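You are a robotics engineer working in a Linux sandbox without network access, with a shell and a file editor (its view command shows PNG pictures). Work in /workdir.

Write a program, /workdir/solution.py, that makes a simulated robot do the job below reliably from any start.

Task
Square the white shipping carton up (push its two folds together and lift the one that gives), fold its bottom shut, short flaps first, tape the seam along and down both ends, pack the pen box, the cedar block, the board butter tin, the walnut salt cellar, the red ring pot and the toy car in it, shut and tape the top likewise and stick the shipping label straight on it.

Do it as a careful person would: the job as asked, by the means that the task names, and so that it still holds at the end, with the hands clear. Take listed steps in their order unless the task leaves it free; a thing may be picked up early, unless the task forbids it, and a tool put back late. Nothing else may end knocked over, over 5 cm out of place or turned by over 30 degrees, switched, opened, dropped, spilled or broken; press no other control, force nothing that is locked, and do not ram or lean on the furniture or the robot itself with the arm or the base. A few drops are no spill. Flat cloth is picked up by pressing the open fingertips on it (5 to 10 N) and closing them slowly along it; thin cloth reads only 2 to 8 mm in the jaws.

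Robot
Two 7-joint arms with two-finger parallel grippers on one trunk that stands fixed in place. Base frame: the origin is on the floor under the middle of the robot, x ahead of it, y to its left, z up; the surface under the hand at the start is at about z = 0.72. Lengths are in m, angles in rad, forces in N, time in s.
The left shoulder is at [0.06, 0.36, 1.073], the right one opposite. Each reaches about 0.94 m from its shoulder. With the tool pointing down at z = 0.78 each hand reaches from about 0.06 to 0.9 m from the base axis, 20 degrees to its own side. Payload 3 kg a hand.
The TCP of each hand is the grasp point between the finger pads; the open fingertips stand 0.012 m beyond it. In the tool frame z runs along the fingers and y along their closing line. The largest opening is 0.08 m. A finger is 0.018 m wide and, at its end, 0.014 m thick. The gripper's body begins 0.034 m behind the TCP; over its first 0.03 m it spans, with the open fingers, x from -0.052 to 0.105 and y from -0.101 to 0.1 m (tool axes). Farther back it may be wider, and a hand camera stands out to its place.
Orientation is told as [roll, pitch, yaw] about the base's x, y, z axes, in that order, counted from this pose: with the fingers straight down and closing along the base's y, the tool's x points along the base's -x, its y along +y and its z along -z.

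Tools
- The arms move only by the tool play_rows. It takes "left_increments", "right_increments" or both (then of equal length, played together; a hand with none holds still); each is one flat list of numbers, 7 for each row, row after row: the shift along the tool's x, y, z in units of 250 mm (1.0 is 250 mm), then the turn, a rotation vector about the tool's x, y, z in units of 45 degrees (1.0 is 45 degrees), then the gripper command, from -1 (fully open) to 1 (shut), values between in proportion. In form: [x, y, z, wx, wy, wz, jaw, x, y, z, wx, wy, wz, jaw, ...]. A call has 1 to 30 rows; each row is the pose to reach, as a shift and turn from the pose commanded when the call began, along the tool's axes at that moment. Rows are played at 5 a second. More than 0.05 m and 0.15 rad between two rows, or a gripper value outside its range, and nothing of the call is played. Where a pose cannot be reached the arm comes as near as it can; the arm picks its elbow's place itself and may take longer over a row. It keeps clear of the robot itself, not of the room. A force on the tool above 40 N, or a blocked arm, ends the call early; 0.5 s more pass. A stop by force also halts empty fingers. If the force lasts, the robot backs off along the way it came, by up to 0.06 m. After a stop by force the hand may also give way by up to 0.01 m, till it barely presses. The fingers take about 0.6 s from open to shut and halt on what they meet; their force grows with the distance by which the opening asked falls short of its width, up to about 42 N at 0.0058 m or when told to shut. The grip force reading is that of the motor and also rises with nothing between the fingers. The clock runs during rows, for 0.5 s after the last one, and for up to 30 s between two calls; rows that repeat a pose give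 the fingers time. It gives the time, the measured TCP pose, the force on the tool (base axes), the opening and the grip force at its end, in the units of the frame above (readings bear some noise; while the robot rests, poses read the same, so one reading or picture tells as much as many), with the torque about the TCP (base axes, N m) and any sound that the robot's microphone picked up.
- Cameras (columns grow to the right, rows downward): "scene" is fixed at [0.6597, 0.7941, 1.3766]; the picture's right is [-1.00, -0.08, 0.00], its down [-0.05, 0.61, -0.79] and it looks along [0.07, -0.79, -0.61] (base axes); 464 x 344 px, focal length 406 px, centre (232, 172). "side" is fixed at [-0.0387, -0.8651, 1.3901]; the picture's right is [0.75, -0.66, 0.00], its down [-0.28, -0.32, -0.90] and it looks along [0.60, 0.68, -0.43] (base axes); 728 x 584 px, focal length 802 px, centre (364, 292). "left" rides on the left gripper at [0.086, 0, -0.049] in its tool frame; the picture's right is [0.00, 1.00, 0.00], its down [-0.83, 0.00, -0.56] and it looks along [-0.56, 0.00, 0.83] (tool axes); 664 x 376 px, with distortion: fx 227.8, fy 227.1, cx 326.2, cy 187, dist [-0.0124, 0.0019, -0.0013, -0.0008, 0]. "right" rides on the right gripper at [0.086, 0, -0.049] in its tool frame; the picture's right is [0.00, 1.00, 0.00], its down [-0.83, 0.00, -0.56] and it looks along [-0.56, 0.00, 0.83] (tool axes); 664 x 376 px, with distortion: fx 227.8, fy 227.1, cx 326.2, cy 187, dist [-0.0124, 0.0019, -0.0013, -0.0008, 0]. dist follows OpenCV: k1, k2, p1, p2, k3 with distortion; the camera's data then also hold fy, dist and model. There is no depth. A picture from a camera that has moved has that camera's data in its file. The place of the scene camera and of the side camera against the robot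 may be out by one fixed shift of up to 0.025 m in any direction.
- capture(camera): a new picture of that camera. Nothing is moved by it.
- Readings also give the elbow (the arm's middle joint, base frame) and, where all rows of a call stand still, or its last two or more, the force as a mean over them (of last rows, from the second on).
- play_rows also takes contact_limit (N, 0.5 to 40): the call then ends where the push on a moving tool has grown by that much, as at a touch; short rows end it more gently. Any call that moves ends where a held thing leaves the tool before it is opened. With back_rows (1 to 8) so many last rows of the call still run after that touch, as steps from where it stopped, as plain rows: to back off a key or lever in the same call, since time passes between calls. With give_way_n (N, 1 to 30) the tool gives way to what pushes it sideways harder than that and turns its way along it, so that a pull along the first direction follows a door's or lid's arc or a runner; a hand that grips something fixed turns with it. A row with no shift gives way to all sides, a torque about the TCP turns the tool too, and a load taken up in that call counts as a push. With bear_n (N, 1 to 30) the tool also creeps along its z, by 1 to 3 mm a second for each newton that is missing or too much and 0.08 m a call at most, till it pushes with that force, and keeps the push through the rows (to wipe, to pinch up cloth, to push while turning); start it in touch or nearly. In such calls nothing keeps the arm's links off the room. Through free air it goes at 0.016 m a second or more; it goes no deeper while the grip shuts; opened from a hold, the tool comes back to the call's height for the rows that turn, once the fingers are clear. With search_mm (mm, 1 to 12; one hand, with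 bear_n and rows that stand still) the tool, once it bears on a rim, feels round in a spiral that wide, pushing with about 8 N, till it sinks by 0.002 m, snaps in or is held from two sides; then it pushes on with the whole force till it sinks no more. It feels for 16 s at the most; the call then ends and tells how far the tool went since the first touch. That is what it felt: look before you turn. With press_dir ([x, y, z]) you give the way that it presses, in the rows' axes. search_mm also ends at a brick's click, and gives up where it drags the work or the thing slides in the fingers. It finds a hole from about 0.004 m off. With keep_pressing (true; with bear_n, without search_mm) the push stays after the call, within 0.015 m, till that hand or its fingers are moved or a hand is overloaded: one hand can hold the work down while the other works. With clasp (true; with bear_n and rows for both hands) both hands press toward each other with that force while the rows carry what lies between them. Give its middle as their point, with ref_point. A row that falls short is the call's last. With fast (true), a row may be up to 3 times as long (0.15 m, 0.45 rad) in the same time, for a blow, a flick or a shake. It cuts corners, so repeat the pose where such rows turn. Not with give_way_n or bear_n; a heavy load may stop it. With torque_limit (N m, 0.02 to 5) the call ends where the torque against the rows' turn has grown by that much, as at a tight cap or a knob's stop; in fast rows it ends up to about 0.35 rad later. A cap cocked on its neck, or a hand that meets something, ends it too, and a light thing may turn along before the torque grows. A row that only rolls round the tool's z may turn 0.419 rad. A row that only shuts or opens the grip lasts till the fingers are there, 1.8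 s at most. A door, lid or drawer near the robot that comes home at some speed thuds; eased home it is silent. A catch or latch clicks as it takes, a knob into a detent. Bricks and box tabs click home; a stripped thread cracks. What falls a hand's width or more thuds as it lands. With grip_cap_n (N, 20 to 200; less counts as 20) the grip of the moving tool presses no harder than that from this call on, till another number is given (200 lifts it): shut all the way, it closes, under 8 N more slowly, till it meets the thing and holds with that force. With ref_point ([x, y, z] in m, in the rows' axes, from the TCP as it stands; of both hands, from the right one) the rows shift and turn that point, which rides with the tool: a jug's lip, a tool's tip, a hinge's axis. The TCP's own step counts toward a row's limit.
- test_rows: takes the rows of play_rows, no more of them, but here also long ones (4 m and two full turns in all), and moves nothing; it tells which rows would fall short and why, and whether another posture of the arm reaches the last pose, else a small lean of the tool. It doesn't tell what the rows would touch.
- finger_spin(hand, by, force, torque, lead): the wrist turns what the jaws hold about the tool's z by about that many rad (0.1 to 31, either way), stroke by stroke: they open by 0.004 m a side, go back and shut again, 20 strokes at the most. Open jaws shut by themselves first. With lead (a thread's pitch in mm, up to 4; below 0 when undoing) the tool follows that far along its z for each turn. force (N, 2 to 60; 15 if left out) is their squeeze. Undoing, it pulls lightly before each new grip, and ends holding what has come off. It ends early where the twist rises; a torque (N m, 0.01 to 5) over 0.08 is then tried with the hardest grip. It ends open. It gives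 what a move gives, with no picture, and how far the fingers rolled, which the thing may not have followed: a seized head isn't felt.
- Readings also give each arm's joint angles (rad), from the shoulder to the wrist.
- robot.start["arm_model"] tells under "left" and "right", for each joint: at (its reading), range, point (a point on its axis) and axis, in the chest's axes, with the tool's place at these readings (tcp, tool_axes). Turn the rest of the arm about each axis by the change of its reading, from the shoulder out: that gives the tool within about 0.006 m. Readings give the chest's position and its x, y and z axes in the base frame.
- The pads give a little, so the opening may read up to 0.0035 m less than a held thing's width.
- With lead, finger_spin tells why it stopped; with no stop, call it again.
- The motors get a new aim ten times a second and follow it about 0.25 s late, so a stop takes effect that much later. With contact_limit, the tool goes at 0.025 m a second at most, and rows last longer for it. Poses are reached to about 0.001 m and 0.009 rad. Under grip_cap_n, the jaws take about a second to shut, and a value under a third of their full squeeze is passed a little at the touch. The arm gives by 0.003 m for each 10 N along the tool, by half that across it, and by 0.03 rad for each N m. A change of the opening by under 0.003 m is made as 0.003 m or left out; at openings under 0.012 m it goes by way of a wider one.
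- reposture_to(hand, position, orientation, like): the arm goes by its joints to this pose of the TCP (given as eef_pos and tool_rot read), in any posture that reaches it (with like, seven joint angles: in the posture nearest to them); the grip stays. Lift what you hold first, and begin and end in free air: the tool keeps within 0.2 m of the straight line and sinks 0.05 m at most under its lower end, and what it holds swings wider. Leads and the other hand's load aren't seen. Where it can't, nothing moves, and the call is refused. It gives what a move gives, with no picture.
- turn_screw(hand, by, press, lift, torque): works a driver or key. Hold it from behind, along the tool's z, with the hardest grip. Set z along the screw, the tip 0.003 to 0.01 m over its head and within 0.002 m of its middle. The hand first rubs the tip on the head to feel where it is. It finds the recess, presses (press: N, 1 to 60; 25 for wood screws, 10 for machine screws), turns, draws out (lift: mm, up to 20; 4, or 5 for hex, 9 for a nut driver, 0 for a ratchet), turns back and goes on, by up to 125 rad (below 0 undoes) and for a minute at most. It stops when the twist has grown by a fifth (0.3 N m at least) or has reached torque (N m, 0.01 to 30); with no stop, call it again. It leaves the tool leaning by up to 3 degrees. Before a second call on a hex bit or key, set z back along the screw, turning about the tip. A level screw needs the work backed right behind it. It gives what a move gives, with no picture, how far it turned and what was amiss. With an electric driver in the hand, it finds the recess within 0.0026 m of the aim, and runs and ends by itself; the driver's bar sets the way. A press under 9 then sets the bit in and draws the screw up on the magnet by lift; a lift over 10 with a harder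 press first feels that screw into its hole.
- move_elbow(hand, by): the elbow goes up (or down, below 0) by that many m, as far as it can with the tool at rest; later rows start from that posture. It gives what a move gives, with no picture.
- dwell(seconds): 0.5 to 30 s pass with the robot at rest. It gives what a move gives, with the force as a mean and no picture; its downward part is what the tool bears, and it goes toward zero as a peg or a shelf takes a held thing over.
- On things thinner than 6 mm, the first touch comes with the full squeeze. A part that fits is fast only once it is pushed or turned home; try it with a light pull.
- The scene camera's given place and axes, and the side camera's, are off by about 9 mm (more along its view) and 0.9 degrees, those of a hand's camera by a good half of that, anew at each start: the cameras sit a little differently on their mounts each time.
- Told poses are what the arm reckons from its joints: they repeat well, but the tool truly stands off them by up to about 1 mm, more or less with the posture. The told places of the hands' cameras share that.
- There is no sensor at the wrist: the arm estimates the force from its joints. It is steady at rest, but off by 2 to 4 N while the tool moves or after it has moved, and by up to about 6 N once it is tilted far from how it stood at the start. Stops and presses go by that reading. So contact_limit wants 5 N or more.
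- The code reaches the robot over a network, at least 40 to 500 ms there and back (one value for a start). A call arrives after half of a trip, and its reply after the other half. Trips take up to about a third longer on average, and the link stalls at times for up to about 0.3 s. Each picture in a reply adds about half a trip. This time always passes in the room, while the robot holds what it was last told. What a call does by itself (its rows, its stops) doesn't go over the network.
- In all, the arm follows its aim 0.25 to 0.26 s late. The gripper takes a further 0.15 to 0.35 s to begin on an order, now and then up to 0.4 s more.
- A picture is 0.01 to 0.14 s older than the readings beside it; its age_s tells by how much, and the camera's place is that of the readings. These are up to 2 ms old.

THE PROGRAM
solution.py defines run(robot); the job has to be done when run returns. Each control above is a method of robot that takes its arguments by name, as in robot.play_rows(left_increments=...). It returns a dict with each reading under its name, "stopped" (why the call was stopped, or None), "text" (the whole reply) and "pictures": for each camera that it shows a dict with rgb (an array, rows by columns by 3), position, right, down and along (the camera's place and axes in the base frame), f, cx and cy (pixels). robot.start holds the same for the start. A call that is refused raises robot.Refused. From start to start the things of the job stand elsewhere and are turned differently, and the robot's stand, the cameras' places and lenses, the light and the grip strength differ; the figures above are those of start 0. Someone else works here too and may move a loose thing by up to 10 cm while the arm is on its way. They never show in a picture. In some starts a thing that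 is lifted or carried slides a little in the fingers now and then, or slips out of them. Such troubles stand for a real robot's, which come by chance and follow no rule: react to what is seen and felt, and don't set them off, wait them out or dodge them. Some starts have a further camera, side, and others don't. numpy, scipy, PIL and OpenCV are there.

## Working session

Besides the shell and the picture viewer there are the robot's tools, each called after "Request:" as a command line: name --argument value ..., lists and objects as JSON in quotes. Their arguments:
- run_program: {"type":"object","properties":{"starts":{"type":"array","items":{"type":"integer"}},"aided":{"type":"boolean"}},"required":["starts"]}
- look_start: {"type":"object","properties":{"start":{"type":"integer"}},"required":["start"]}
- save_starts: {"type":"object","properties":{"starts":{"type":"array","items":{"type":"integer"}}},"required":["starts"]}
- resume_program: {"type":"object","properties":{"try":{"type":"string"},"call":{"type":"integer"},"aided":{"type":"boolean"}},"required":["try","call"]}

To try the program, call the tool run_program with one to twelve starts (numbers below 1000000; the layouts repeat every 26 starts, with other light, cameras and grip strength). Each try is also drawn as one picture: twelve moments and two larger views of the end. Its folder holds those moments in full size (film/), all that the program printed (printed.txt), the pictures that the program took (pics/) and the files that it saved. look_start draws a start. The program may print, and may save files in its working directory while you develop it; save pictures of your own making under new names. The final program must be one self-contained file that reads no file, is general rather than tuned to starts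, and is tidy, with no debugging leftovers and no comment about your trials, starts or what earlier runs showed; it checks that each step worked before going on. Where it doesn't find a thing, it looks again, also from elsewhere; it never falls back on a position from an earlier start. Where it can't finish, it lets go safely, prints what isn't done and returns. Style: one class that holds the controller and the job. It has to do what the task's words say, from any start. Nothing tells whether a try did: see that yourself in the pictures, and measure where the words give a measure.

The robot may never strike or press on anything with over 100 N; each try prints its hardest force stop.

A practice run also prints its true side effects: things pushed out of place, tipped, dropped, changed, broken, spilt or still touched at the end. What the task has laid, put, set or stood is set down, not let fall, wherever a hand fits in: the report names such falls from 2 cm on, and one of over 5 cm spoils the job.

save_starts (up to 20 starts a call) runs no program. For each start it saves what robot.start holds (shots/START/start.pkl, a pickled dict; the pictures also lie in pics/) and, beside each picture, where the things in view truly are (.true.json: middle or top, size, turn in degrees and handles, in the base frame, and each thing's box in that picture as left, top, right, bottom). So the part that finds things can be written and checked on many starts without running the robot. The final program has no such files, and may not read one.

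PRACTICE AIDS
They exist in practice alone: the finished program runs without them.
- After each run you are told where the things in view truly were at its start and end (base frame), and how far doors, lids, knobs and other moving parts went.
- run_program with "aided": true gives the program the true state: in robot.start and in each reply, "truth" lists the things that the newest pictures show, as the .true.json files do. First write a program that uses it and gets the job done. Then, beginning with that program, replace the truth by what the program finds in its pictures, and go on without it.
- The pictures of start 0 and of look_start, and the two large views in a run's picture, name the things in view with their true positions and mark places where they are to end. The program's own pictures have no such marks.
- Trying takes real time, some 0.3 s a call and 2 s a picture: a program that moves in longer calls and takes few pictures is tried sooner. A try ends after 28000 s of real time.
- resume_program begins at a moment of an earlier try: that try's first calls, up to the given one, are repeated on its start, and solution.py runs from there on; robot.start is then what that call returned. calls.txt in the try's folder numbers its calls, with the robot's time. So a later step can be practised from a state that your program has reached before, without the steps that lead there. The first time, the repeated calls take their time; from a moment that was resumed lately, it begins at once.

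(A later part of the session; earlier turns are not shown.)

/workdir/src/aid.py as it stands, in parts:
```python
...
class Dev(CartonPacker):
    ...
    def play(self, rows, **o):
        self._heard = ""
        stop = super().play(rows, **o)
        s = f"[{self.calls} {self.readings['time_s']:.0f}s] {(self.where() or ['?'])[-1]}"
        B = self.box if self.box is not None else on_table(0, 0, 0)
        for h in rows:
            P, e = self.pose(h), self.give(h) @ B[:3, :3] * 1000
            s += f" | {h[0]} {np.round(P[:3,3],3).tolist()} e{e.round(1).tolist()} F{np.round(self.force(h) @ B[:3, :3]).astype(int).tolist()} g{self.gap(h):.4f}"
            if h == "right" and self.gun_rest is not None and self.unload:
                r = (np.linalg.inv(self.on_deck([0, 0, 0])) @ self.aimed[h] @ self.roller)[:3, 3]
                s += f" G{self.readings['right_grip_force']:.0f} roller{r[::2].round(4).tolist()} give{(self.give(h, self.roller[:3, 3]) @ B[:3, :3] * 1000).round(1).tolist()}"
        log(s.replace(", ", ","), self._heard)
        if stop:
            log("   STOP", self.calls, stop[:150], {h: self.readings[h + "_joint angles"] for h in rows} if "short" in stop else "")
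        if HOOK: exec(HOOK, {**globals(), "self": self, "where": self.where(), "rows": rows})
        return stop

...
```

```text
truly, parts that move: white shipping carton back bottom flap turns from 90 (shut) to 0 (open) degrees: 0 at the start, -0.4 to 90.3 on the way, 90.3 at the end; white shipping carton front bottom flap turns from 90 (shut) to 0 (open) degrees: 0 at the start, -1.1 to 90.3 on the way, 90.3 at the end; white shipping carton back wall turns from 90 (shut) to 0 (open) degrees: 178 at the start, 45 to 178 on the way, 90.2 at the end; white shipping carton left bottom flap turns from 90 (shut) to 0 (open) degrees: 0 at the start, -0.4 to 123.6 on the way, 90 at the end; white shipping carton left wall turns from 90 (shut) to 0 (open) degrees: 2 at the start, 2 to 89.9 on the way, 89.8 at the end; white shipping carton back top flap turns from 90 (shut) to 0 (open) degrees: 0 at the start, 0 to 0.1 on the way, 0.1 at the end; white shipping carton left top flap turns from 90 (shut) to 0 (open) degrees: 0 at the start, 0 to 0 on the way, -0 at the end; white shipping carton right bottom flap turns from 90 (shut) to 0 (open) degrees: -0 at the start, -0 to 124 on the way, 90 at the end
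While trying to tape the bottom: matmul: Input operand 1 does not have enough dimensions (has 0, gufunc core with signature (n?,k),(k,m?)->(n?,m?) requires 1)
While trying to tape the bottom: matmul: Input operand 1 does not have enough dimensions (has 0, gufunc core with signature (n?,k),(k,m?)->(n?,m?) requires 1)
While trying to tape the bottom: matmul: Input operand 1 does not have enough dimensions (has 0, gufunc core with signature (n?,k),(k,m?)->(n?,m?) requires 1)
While trying to tape the bottom: matmul: Input operand 1 does not have enough dimensions (has 0, gufunc core with signature (n?,k),(k,m?)->(n?,m?) requires 1)
While trying to tape the bottom: matmul: Input operand 1 does not have enough dimensions (has 0, gufunc core with signature (n?,k),(k,m?)->(n?,m?) requires 1)
While trying to tape the bottom: matmul: Input operand 1 does not have enough dimensions (has 0, gufunc core with signature (n?,k),(k,m?)->(n?,m?) requires 1)
-- 8 tape the bottom: 5 tries, call 145
Traceback (most recent call last):
  File "solution.py", line 1526, in run
    if not ONLY: job.run()
                 ~~~~~~~^^
  File "solution.py", line 1399, in run
    self.let_go() if steps else self.park(*HANDS)
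    ~~~~~~~~~~~^^
  File "solution.py", line 336, in let_go
    self.unload()
    ~~~~~~~~~~~^^
  File "solution.py", line 997, in lay_gun_down
    if self.put_down("right", self.gun_rest, clearance):
       ~~~~~~~~~~~~~^^^^^^^^^^^^^^^^^^^^^^^^^^^^^^^^^^^
  File "solution.py", line 323, in put_down
    held = self.grip(hand, 0) > 0.008
           ~~~~~~~~~^^^^^^^^^
  File "solution.py", line 286, in grip
    self.play({hand: [(self.aimed[hand], opening)] * 2}, **options)
    ~~~~~~~~~^^^^^^^^^^^^^^^^^^^^^^^^^^^^^^^^^^^^^^^^^^^^^^^^^^^^^^
  File "solution.py", line 1441, in play
    r = (np.linalg.inv(self.on_deck([0, 0, 0])) @ self.aimed[h] @ self.roller)[:3, 3]
         ~~~~~~~~~~~~~~~~~~~~~~~~~~~~~~~~~~~~~~~~~~~~~~~~~~~~~~~^~~~~~~~~~~~~
ValueError: matmul: Input operand 1 does not have enough dimensions (has 0, gufunc core with signature (n?,k),(k,m?)->(n?,m?) requires 1)

start 34: the program crashed; ended at 273 s after 146 calls; force stops 0; side effects: wj carton back bottom is still touched; wj carton front bottom is still touched; wj gun is still touched; picture: runs/067_start34/film.png
truly, at the start (base frame, m): white shipping carton middle [0.733, -0.043, 0.722], turned -88.0 degrees; pen box middle [0.923, 0.211, 0.747], turned -97.0 degrees; white shipping carton inside top [0.688, -0.045, 0.808], turned -88.0 degrees; cedar block middle [0.752, 0.192, 0.746], turned -101.0 degrees; board butter tin middle [0.849, 0.27, 0.748], turned -98.0 degrees; walnut salt cellar middle [0.836, 0.177, 0.753], turned -98.0 degrees; red ring pot middle [0.766, 0.285, 0.752], turned -98.0 degrees; toy car middle [0.684, 0.246, 0.752], turned -94.0 degrees; shipping label middle [0.94, -0.287, 0.795], turned -87.0 degrees; white shipping carton back bottom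 flap middle [0.644, -0.216, 0.732], turned to 0.0 degrees (shut 90.0, open 0.0); white shipping carton right bottom flap middle [0.649, -0.251, 0.725], turned to -0.0 degrees (shut 90.0, open 0.0); white shipping carton back wall middle [0.738, -0.213, 0.732], turned to 178.0 degrees (shut 90.0, open 0.0); white shipping carton front bottom flap middle [0.639, -0.046, 0.722], turned to 0.0 degrees (shut 90.0, open 0.0); white shipping carton left bottom flap middle [0.642, -0.011, 0.729], turned to 0.0 degrees (shut 90.0, open 0.0); white shipping carton right wall middle [0.739, -0.248, 0.725], turned to 2.0 degrees (shut 90.0, open 0.0); white shipping carton left wall middle [0.731, -0.008, 0.729], turned to 2.0 degrees (shut 90.0, open 0.0)
truly, at the end (base frame, m): white shipping carton middle [0.657, -0.168, 0.856], turned -11.0 degrees; pen box middle [0.923, 0.211, 0.747], turned -97.0 degrees; white shipping carton inside top [0.674, -0.082, 0.901], turned -11.0 degrees; cedar block middle [0.752, 0.192, 0.746], turned -101.0 degrees; board butter tin middle [0.849, 0.27, 0.748], turned -98.0 degrees; walnut salt cellar middle [0.836, 0.177, 0.753], turned -98.0 degrees; red ring pot middle [0.766, 0.285, 0.752], turned -98.0 degrees; toy car middle [0.684, 0.246, 0.752], turned -94.0 degrees; shipping label middle [0.94, -0.287, 0.795], turned -87.0 degrees; white shipping carton left bottom flap middle [0.597, -0.067, 0.903], turned to 90.0 degrees (shut 90.0, open 0.0); red tape gun middle [0.828, -0.489, 0.769], turned 19.0 degrees; white shipping carton left wall middle [0.555, -0.058, 0.856], turned to 89.9 degrees (shut 90.0, open 0.0); white shipping carton front bottom flap middle [0.666, -0.125, 0.907], turned to 90.3 degrees (shut 90.0, open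 0.0); white shipping carton back bottom flap middle [0.683, -0.04, 0.907], turned to 90.3 degrees (shut 90.0, open 0.0); white shipping carton back wall middle [0.692, 0.003, 0.856], turned to 90.1 degrees (shut 90.0, open 0.0); white shipping carton right bottom flap middle [0.752, -0.098, 0.903], turned to 90.0 degrees (shut 90.0, open 0.0)
truly, parts that move: white shipping carton back bottom flap turns from 90 (shut) to 0 (open) degrees: 0 at the start, -1.3 to 90.3 on the way, 90.3 at the end; white shipping carton right bottom flap turns from 90 (shut) to 0 (open) degrees: -0 at the start, -0 to 123.1 on the way, 90 at the end; white shipping carton back wall turns from 90 (shut) to 0 (open) degrees: 178 at the start, 45 to 178 on the way, 90.1 at the end; white shipping carton front bottom flap turns from 90 (shut) to 0 (open) degrees: 0 at the start, -1.2 to 90.3 on the way, 90.3 at the end; white shipping carton left bottom flap turns from 90 (shut) to 0 (open) degrees: 0 at the start, -0.1 to 123.6 on the way, 90 at the end; white shipping carton right wall turns from 90 (shut) to 0 (open) degrees: 2 at the start, 2 to 135 on the way, 89.8 at the end; white shipping carton left wall turns from 90 (shut) to 0 (open) degrees: 2 at the start, 2 to 90.7 on the way, 89.9 at the end; white shipping carton right top flap turns from 90 (shut) to 0 (open) degrees: -0 at the start, -0 to -0 on the way, -0 at the end
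While trying to tape the bottom: matmul: Input operand 1 does not have enough dimensions (has 0, gufunc core with signature (n?,k),(k,m?)->(n?,m?) requires 1)
While trying to tape the bottom: matmul: Input operand 1 does not have enough dimensions (has 0, gufunc core with signature (n?,k),(k,m?)->(n?,m?) requires 1)
While trying to tape the bottom: matmul: Input operand 1 does not have enough dimensions (has 0, gufunc core with signature (n?,k),(k,m?)->(n?,m?) requires 1)
While trying to tape the bottom: matmul: Input operand 1 does not have enough dimensions (has 0, gufunc core with signature (n?,k),(k,m?)->(n?,m?) requires 1)
While trying to tape the bottom: matmul: Input operand 1 does not have enough dimensions (has 0, gufunc core with signature (n?,k),(k,m?)->(n?,m?) requires 1)
While trying to tape the bottom: matmul: Input operand 1 does not have enough dimensions (has 0, gufunc core with signature (n?,k),(k,m?)->(n?,m?) requires 1)
-- 8 tape the bottom: 5 tries, call 145
Traceback (most recent call last):
  File "solution.py", line 1526, in run
    if not ONLY: job.run()
                 ~~~~~~~^^
  File "solution.py", line 1399, in run
    self.let_go() if steps else self.park(*HANDS)
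    ~~~~~~~~~~~^^
  File "solution.py", line 336, in let_go
    self.unload()
    ~~~~~~~~~~~^^
  File "solution.py", line 997, in lay_gun_down
    if self.put_down("right", self.gun_rest, clearance):
       ~~~~~~~~~~~~~^^^^^^^^^^^^^^^^^^^^^^^^^^^^^^^^^^^
  File "solution.py", line 323, in put_down
    held = self.grip(hand, 0) > 0.008
           ~~~~~~~~~^^^^^^^^^
  File "solution.py", line 286, in grip
    self.play({hand: [(self.aimed[hand], opening)] * 2}, **options)
    ~~~~~~~~~^^^^^^^^^^^^^^^^^^^^^^^^^^^^^^^^^^^^^^^^^^^^^^^^^^^^^^
  File "solution.py", line 1441, in play
    r = (np.linalg.inv(self.on_deck([0, 0, 0])) @ self.aimed[h] @ self.roller)[:3, 3]
         ~~~~~~~~~~~~~~~~~~~~~~~~~~~~~~~~~~~~~~~~~~~~~~~~~~~~~~~^~~~~~~~~~~~~
ValueError: matmul: Input operand 1 does not have enough dimensions (has 0, gufunc core with signature (n?,k),(k,m?)->(n?,m?) requires 1)

start 35: the program crashed; ended at 265 s after 146 calls; force stops 1, the hardest at 40 N; side effects: wj gun was pushed out of place; wj carton back bottom is still touched; wj carton front bottom is still touched; wj gun is still touched; picture: runs/067_start35/film.png
truly, at the start (base frame, m): white shipping carton middle [0.74, -0.035, 0.722], turned -90.0 degrees; pen box middle [0.887, 0.225, 0.747], turned -89.0 degrees; white shipping carton inside top [0.695, -0.035, 0.808], turned -90.0 degrees; cedar block middle [0.72, 0.181, 0.746], turned -93.0 degrees; board butter tin middle [0.805, 0.273, 0.748], turned -90.0 degrees; walnut salt cellar middle [0.805, 0.179, 0.753], turned -90.0 degrees; red ring pot middle [0.72, 0.275, 0.752], turned -90.0 degrees; toy car middle [0.645, 0.225, 0.752], turned -86.0 degrees; shipping label middle [0.924, -0.32, 0.795], turned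 -90.0 degrees; white shipping carton back bottom flap middle [0.646, -0.205, 0.732], turned to 0.0 degrees (shut 90.0, open 0.0); white shipping carton right bottom flap middle [0.65, -0.24, 0.725], turned to -0.0 degrees (shut 90.0, open 0.0); white shipping carton back wall middle [0.74, -0.205, 0.732], turned to 178.0 degrees (shut 90.0, open 0.0); white shipping carton front bottom flap middle [0.646, -0.035, 0.722], turned to 0.0 degrees (shut 90.0, open 0.0); order board middle [0.765, 0.225, 0.727], turned -90.0 degrees; white shipping carton left bottom flap middle [0.65, 0.0, 0.729], turned to 0.0 degrees (shut 90.0, open 0.0); white shipping carton back top flap middle [0.834, -0.205, 0.732], turned to 0.0 degrees (shut 90.0, open 0.0)
truly, at the end (base frame, m): white shipping carton middle [0.656, -0.163, 0.856], turned -11.0 degrees; pen box middle [0.887, 0.225, 0.747], turned -89.0 degrees; white shipping carton inside top [0.672, -0.078, 0.901], turned -11.0 degrees; cedar block middle [0.72, 0.181, 0.746], turned -93.0 degrees; board butter tin middle [0.805, 0.273, 0.748], turned -90.0 degrees; walnut salt cellar middle [0.805, 0.179, 0.753], turned -90.0 degrees; red ring pot middle [0.72, 0.275, 0.752], turned -90.0 degrees; toy car middle [0.645, 0.225, 0.752], turned -86.0 degrees; shipping label middle [0.924, -0.32, 0.795], turned -90.0 degrees; white shipping carton left bottom flap middle [0.595, -0.063, 0.903], turned to 90.0 degrees (shut 90.0, open 0.0); red tape gun middle [0.775, -0.448, 0.768], turned 0.0 degrees; white shipping carton left wall middle [0.553, -0.055, 0.856], turned to 89.8 degrees (shut 90.0, open 0.0); white shipping carton front bottom flap middle [0.664, -0.121, 0.907], turned to 90.3 degrees (shut 90.0, open 0.0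); white shipping carton back bottom flap middle [0.681, -0.035, 0.907], turned to 90.3 degrees (shut 90.0, open 0.0); white shipping carton back wall middle [0.689, 0.007, 0.856], turned to 90.2 degrees (shut 90.0, open 0.0); white shipping carton right bottom flap middle [0.749, -0.093, 0.903], turned to 90.0 degrees (shut 90.0, open 0.0)
truly, parts that move: white shipping carton back bottom flap turns from 90 (shut) to 0 (open) degrees: 0 at the start, -0.5 to 90.3 on the way, 90.3 at the end; white shipping carton right bottom flap turns from 90 (shut) to 0 (open) degrees: -0 at the start, -0 to 124.2 on the way, 90 at the end; white shipping carton back wall turns from 90 (shut) to 0 (open) degrees: 178 at the start, 45 to 178 on the way, 90.2 at the end; white shipping carton front bottom flap turns from 90 (shut) to 0 (open) degrees: 0 at the start, -0.5 to 90.3 on the way, 90.3 at the end; white shipping carton left bottom flap turns from 90 (shut) to 0 (open) degrees: 0 at the start, -0.2 to 122.6 on the way, 90 at the end; white shipping carton back top flap turns from 90 (shut) to 0 (open) degrees: 0 at the start, 0 to 0.5 on the way, 0.5 at the end; white shipping carton left wall turns from 90 (shut) to 0 (open) degrees: 2 at the start, 2 to 91.3 on the way, 89.8 at the end; white shipping carton left top flap turns from 90 (shut) to 0 (open) degrees: 0 at the start, 0 to 0 on the way, 0 at the end
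quare the carton up: stopped in row 2 (right hand): the force on the tool passed its limit at 40 N (the readings are from after the stop); the commanded pose is now the measured one
While trying to tape the bottom: matmul: Input operand 1 does not have enough dimensions (has 0, gufunc core with signature (n?,k),(k,m?)->(n?,m?) requires 1)
While trying to tape the bottom: matmul: Input operand 1 does not have enough dimensions (has 0, gufunc core with signature (n?,k),(k,m?)->(n?,m?) requires 1)
While trying to tape the bottom: matmul: Input operand 1 does not have enough dimensions (has 0, gufunc core with signature (n?,k),(k,m?)->(n?,m?) requires 1)
While trying to tape the bottom: matmul: Input operand 1 does not have enough dimensions (has 0, gufunc core with signature (n?,k),(k,m?)->(n?,m?) requires 1)
While trying to tape the bottom: matmul: Input operand 1 does not have enough dimensions (has 0, gufunc core with signature (n?,k),(k,m?)->(n?,m?) requires 1)
While trying to tape the bottom: matmul: Input operand 1 does not have enough dimensions (has 0, gufunc core with signature (n?,k),(k,m?)->(n?,m?) requires 1)
-- 8 tape the bottom: 5 tries, call 145
Traceback (most recent call last):
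  File "solution.py", line 1526, in run
    if not ONLY: job.run()
                 ~~~~~~~^^
  File "solution.py", line 1399, in run
    self.let_go() if steps else self.park(*HANDS)
    ~~~~~~~~~~~^^
  File "solution.py", line 336, in let_go
    self.unload()
    ~~~~~~~~~~~^^
  File "solution.py", line 997, in lay_gun_down
    if self.put_down("right", self.gun_rest, clearance):
       ~~~~~~~~~~~~~^^^^^^^^^^^^^^^^^^^^^^^^^^^^^^^^^^^
  File "solution.py", line 323, in put_down
    held = self.grip(hand, 0) > 0.008
           ~~~~~~~~~^^^^^^^^^
  File "solution.py", line 286, in grip
    self.play({hand: [(self.aimed[hand], opening)] * 2}, **options)
    ~~~~~~~~~^^^^^^^^^^^^^^^^^^^^^^^^^^^^^^^^^^^^^^^^^^^^^^^^^^^^^^
  File "solution.py", line 1441, in play
    r = (np.linalg.inv(self.on_deck([0, 0, 0])) @ self.aimed[h] @ self.roller)[:3, 3]
         ~~~~~~~~~~~~~~~~~~~~~~~~~~~~~~~~~~~~~~~~~~~~~~~~~~~~~~~^~~~~~~~~~~~~
ValueError: matmul: Input operand 1 does not have enough dimensions (has 0, gufunc core with signature (n?,k),(k,m?)->(n?,m?) requires 1)
```

```bash
cd /workdir && sed -i 's/if h == "right" and self.gun_rest is not None and self.unload:/if h == "right" and self.unload == self.return_gun:/' src/aid.py
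for s in 27 35 26; do echo "-- $s"; awk '/^== 0 /,/^== 2 /' runs/067_start$s/log.txt | grep -E "push_folds|break_cr|STOP|fit" | cut -c1-165 | head -$([ $s = 26 ] && echo 16 || echo 18); done
```

```text
-- 27
[18 29s] push_folds:752 | l [0.76,0.103,0.954] e[0.4,-1.1,0.3] F[-2,2,1] g0.0800 | r [0.655,-0.31,0.954] e[0.4,0.2,0.5] F[1,-2,0] g0.0800 
   fit [ 0.7278 -0.0202] [-14.3, 2.1] 1.0
[22 34s] push_folds:756 | l [0.76,0.11,0.763] e[-0.8,-0.8,-0.3] F[-1,0,0] g0.0402 | r [0.653,-0.318,0.763] e[0.5,-0.3,-0.2] F[1,-2,0] g0.0400 
[23 36s] push_folds:757 | l [0.761,0.11,0.734] e[-0.3,-0.4,0.4] F[-2,2,2] g0.0403 | r [0.653,-0.318,0.734] e[0.6,0.2,0.0] F[0,-1,1] g0.0400 
[24 41s] push_folds:759 | l [0.682,0.072,0.735] e[2.2,5.4,1.7] F[2,16,2] g0.0400 | r [0.68,-0.353,0.733] e[-0.4,-6.0,-0.1] F[0,-12,1] g0.0400 
[25 43s] push_folds:764 | l [0.683,0.073,0.733] e[3.2,12.7,-0.1] F[0,26,1] g0.0402 | r [0.68,-0.354,0.733] e[-0.1,-14.5,-0.1] F[0,-28,1] g0.0402 
[26 48s] push_folds:766 | l [0.68,0.074,0.733] e[0.2,3.4,-0.5] F[0,11,-3] g0.0402 | r [0.681,-0.298,0.857] e[0.6,-4.7,2.2] F[0,-10,5] g0.0400 
[27 51s] push_folds:768 | r [0.68,-0.359,0.748] e[-0.2,-0.4,0.1] F[0,-2,1] g0.0400 
[28 52s] push_folds:770 | l [0.68,0.078,0.734] e[0.0,-1.4,0.7] F[0,1,-1] g0.0402 
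   fit [ 0.6796 -0.0597] [0.1, 9.4] 0.97
[34 65s] break_creases:780 | r [0.52,-0.4,1.06] e[0.5,-0.3,-0.3] F[-1,-1,0] g0.0781 
[36 74s] break_creases:783 | l [0.509,-0.125,0.738] e[-0.8,-0.1,0.3] F[-2,0,1] g0.0000 | r [0.68,-0.365,0.783] e[0.4,-0.0,0.3] F[0,0,1] g0.0397 
[37 76s] break_creases:785 | l [0.548,-0.126,0.734] e[0.9,-0.8,4.9] F[-1,2,9] g0.0000 | r [0.68,-0.366,0.753] e[-0.3,-0.7,0.2] F[0,-1,0] g0.0397 
[39 84s] break_creases:786 | r [0.68,-0.079,0.849] e[0.0,0.0,0.0] F[0,-2,1] g0.0397 
   STOP 39 stopped in row 2 (right hand): the force on the tool passed its limit at 40 N (the readings are from after the stop); the commanded pose is now the me 
   fit [ 0.6786 -0.0576] [0.2, 80.3] 0.9
-- 35
[18 21s] push_folds:752 | l [0.741,0.093,0.954] e[-0.5,-0.9,0.7] F[-1,1,0] g0.0801 | r [0.741,-0.334,0.954] e[0.0,0.4,0.1] F[0,0,-1] g0.0801 
   fit [ 0.7404 -0.0356] [0.1, 2.2] 1.0
[22 24s] push_folds:756 | l [0.74,0.099,0.763] e[-0.2,-0.2,-0.1] F[-1,0,1] g0.0399 | r [0.741,-0.342,0.763] e[0.4,0.5,-0.3] F[0,-1,0] g0.0399 
[23 26s] push_folds:757 | l [0.74,0.099,0.734] e[-0.1,-0.6,0.6] F[-1,1,1] g0.0399 | r [0.741,-0.342,0.734] e[-0.1,0.2,0.2] F[0,0,0] g0.0399 
[24 30s] push_folds:759 | l [0.681,0.073,0.734] e[0.9,6.3,0.4] F[-1,12,4] g0.0399 | r [0.68,-0.353,0.734] e[0.5,-5.8,0.4] F[2,-12,0] g0.0403 
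[25 31s] push_folds:764 | l [0.682,0.073,0.733] e[2.4,13.3,-0.8] F[0,26,3] g0.0399 | r [0.68,-0.354,0.734] e[0.4,-13.7,0.5] F[2,-26,2] g0.0403 
[26 36s] push_folds:766 | l [0.68,0.075,0.733] e[0.5,3.8,-0.8] F[-1,10,1] g0.0399 | r [0.68,-0.298,0.857] e[0.5,-4.0,2.1] F[0,-9,5] g0.0399 
[27 38s] push_folds:768 | r [0.681,-0.358,0.748] e[0.6,0.7,-0.4] F[0,0,2] g0.0399 
[28 39s] push_folds:770 | l [0.68,0.079,0.734] e[-0.1,-0.2,0.1] F[0,1,0] g0.0399 
   fit [ 0.6847 -0.0592] [-0.2, 10.7] 0.95
[34 49s] break_creases:780 | r [0.52,-0.4,1.06] e[0.0,-0.5,-0.3] F[0,-1,1] g0.0801 
[36 57s] break_creases:783 | l [0.514,-0.124,0.738] e[-0.5,-0.1,-0.5] F[-3,1,1] g0.0000 | r [0.684,-0.364,0.787] e[0.7,0.1,0.6] F[1,0,0] g0.0406 
[37 59s] break_creases:785 | l [0.552,-0.125,0.734] e[0.7,-1.0,4.7] F[-4,2,11] g0.0000 | r [0.684,-0.364,0.756] e[0.7,0.0,-0.1] F[0,0,0] g0.0406 
[39 67s] break_creases:786 | r [0.684,-0.078,0.849] e[0.0,0.0,0.0] F[0,-1,2] g0.0406 
   STOP 39 stopped in row 2 (right hand): the force on the tool passed its limit at 40 N (the readings are from after the stop); the commanded pose is now the me 
   fit [ 0.683 -0.056] [-0.2, 77.9] 0.86
-- 26
[18 26s] push_folds:752 | l [0.669,0.088,0.953] e[0.2,-0.3,-0.2] F[-1,-1,-1] g0.0801 | r [0.731,-0.335,0.953] e[0.3,0.4,-0.1] F[-1,0,0] g0.0801 
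   fit [ 0.687  -0.0398] [8.4, 2.1] 0.98
[22 30s] push_folds:756 | l [0.667,0.093,0.763] e[-0.1,-0.5,-0.3] F[-2,0,0] g0.0400 | r [0.732,-0.344,0.763] e[0.3,-0.7,-0.1] F[0,0,1] g0.0400 
[23 32s] push_folds:757 | l [0.668,0.094,0.734] e[0.1,0.2,0.0] F[-2,-2,0] g0.0400 | r [0.732,-0.344,0.733] e[0.8,-0.4,-0.2] F[-1,1,1] g0.0400 
[24 35s] push_folds:759 | l [0.681,0.074,0.734] e[1.3,6.5,0.2] F[-1,10,2] g0.0400 | r [0.68,-0.352,0.734] e[-0.1,-5.4,0.1] F[2,-10,-1] g0.0400 
[25 37s] push_folds:764 | l [0.682,0.074,0.732] e[2.3,13.7,-1.6] F[0,25,1] g0.0400 | r [0.68,-0.354,0.734] e[-0.5,-13.8,0.1] F[2,-24,-1] g0.0403 
[26 42s] push_folds:766 | l [0.68,0.076,0.732] e[0.4,4.7,-1.5] F[-2,7,-2] g0.0400 | r [0.68,-0.297,0.856] e[0.5,-3.7,1.8] F[-1,-9,5] g0.0400 
[27 45s] push_folds:768 | r [0.68,-0.358,0.748] e[0.0,0.4,-0.1] F[-1,0,1] g0.0400 
[28 46s] push_folds:770 | l [0.679,0.079,0.733] e[-0.8,-0.4,-0.1] F[0,-3,-1] g0.0400 
   fit [ 0.6789 -0.0579] [0.4, 11.6] 0.96
[34 58s] break_creases:780 | r [0.52,-0.4,1.06] e[0.5,0.2,-0.4] F[0,0,1] g0.0801 
[36 66s] break_creases:783 | l [0.509,-0.124,0.738] e[-0.6,-0.3,0.2] F[-2,0,3] g0.0000 | r [0.681,-0.362,0.788] e[0.2,0.1,-0.3] F[0,-2,0] g0.0398 
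[37 68s] break_creases:785 | l [0.548,-0.125,0.734] e[1.3,-0.7,4.1] F[-4,-1,10] g0.0000 | r [0.681,-0.362,0.759] e[-0.1,0.0,0.2] F[0,0,2] g0.0398 
[39 76s] break_creases:786 | r [0.68,-0.073,0.849] e[1.4,-3.0,5.8] F[-1,-9,13] g0.0400 
[40 80s] break_creases:787 | r [0.681,-0.293,0.864] e[-0.0,-0.2,-0.3] F[0,0,1] g0.0398 
[41 82s] break_creases:790 | l [0.479,-0.125,0.76] e[-0.6,-0.2,0.2] F[0,-2,1] g0.0000 | r [0.681,-0.293,0.913] e[-0.0,0.2,-0.5] F[-1,0,1] g0.0398 
```

```bash
cd /workdir; ls; wc -l src/*; grep -n "def break_creases" -A75 src/p3_job.py
```

```text
__pycache__
build.py
dev
exp
mk.sh
mont.py
pics
runs
shots
solution.py
src
src_old
src_v2
src_v3
start0
v
  125 src/aid.py
  177 src/p0_head.py
  163 src/p1_motion.py
   42 src/p2_vision.py
  354 src/p2z_fit.py
  148 src/p3_job.py
   70 src/p4_job.py
  156 src/p5_job.py
  164 src/p6_job.py
  128 src/p7_job.py
    4 src/p9_run.py
 1531 total
37:    def break_creases(self):
38-        """Pin the lowest flap down and fold the tube well past square, so that it stays open."""
39-        tube, start, level = self.tube, self.shear, aim([cos(12), 0, -sin(12)], Z)
40-
41-        def pin(x, z):
42-            return tube @ frame([x, -0.065, z], level)
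43-
44-        self.travel(right=PARKED["right"])
45-        self.reposture("left", frame([0.50, 0.1, 0.95], level), "hold flap")
46-        near = self.at_right_fold(tube, start, -0.008)
47-        self.travel([(pin(-0.21, 0.21), 0), pin(-0.19, 0.1), pin(-0.17, 0.018)],
48-                    [(raised(near, 0.22), 0.04), raised(near, 0.15), raised(near, 0.03)])
49-        self.move([pin(-0.133, 0.018), pin(-0.133, 0.0095)], near, pace=0.008)
50-        self.move(right=[self.at_right_fold(tube, angle, 0.002) for angle in np.linspace(start, 134, 32)], pace=0.02)
51-        self.move(right=[self.at_right_fold(tube, angle, 0.002) for angle in np.linspace(134, 75, 12)]
52-                  + [self.at_right_fold(tube, 55, -0.005)], pace=0.03)
53-        self.shear = 74
54-        self.move([pin(-0.133, 0.025), pin(-0.2, 0.04)], raised(self.aimed["right"], 0.05), pace=0.02)
55-        self.travel([pin(-0.22, 0.21), frame([0.46, 0.14, 1.0], level)], [self.lifted("right"), PARKED["right"]])
56-        self.reset("left")
57-
58-    @staticmethod
59-    def clasp(middle, half, roll, droop):
60-        """Both hands on either side of a frame's origin, fingertips that far out along its y."""
61-        reach = half + FINGERTIP * cos(droop) + 0.007 * abs(sin(droop))
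62-        return {hand: middle @ frame(side * reach * Y, turn(Y, roll) @ aim(-side * Y, Z) @ turn(Y, -droop))
63-                for hand, side in SIDE.items()}
64-
65-    def close_clasp(self, poses):
66-        self.move(**poses, pace=0.005)
67-        if sum(self.give(hand) @ poses[hand][:3, 2] for hand in HANDS) > -0.004:
68-            raise Trouble("the carton is not between the hands")
69-
70-    def move_clasped(self, stations, **options):
71-        self.move(**{hand: [station[hand] for station in stations] for hand in HANDS}, **options)
72-
73-    def stand_up(self):
74-        """Clasp the end walls and stand the tube on its top flaps."""
75-        held = self.tube @ frame([0, -0.13 * cos(self.shear) / sin(self.shear), 0.13])
76-        self.park(*HANDS)
77-        for hand in HANDS:
78-            self.reposture(hand, self.clasp(shifted(held, [-0.04, 0, 0.12]), 0.19, -35, 13)[hand], "clasp")
79-        self.travel(**{hand: (T, 0.05) for hand, T in self.clasp(held, 0.15, -35, 13).items()})
80-        self.close_clasp(self.clasp(held, 0.118, -35, 13))
81-        x, y = WORKPLACE[:2]
82-        stations = [self.clasp(raised(held, 0.06), 0.118, -35, 13)]
83-        stations += [self.clasp(frame([x + 0.043 * sin(a), y, 0.9 + 0.043 * cos(a)]), 0.118, a - 35, 13)
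84-                     for a in range(0, 91, 10)]
85-        self.move_clasped(stations, pace=0.02, twist=6)
86-        self.box = on_table(x, y, -90)
87-        down = frame([x + 0.043, y, TABLE + 0.136])
88-        self.move(**self.clasp(down, 0.118, 55, 13), pace=0.008)
89-        self.move(**self.clasp(down, 0.15, 55, 13), pace=0.01)
90-        self.travel(**self.clasp(raised(down, 0.2), 0.2, 0, 30))
91-        self.reset(*HANDS)
92-
93-    # ------------------------------------------------------------------ moving the box
94-
95-    def stands_at(self, place):
96-        distance, angle = apart(self.box, on_table(*place))
97-        return distance < 0.015 and angle < 4
98-
99-    def place_box(self, place):
100-        self.park(*HANDS)
101-        (self.drag_box if abs(self.flaps[0, -1]) < 15 else self.slide_box)(on_table(*place))
102-
103-    def drag_box(self, goal):
104-        """Pinch the open box's right flap and lead the box over the table."""
105-        pinch = frame([0, 0.068 * sin(self.flaps[0, -1]) - HALF_WIDTH, self.deck + 0.068], aim(-Z, -X))
106-        self.travel(right=[self.lifted("right"), (raised(self.box @ pinch, 0.075), 0.04)])
107-        self.move(right=self.box @ pinch, contact_limit=10)
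108-        self.grip("right", 0, grip_cap_n=20)
109-        self.move(right=[blend(self.box, goal, t) @ pinch for t in np.linspace(0, 1, 9)], pace=0.015, twist=4.5)
110-        self.box = goal
111-        self.grip("right", 0.04)
112-
```

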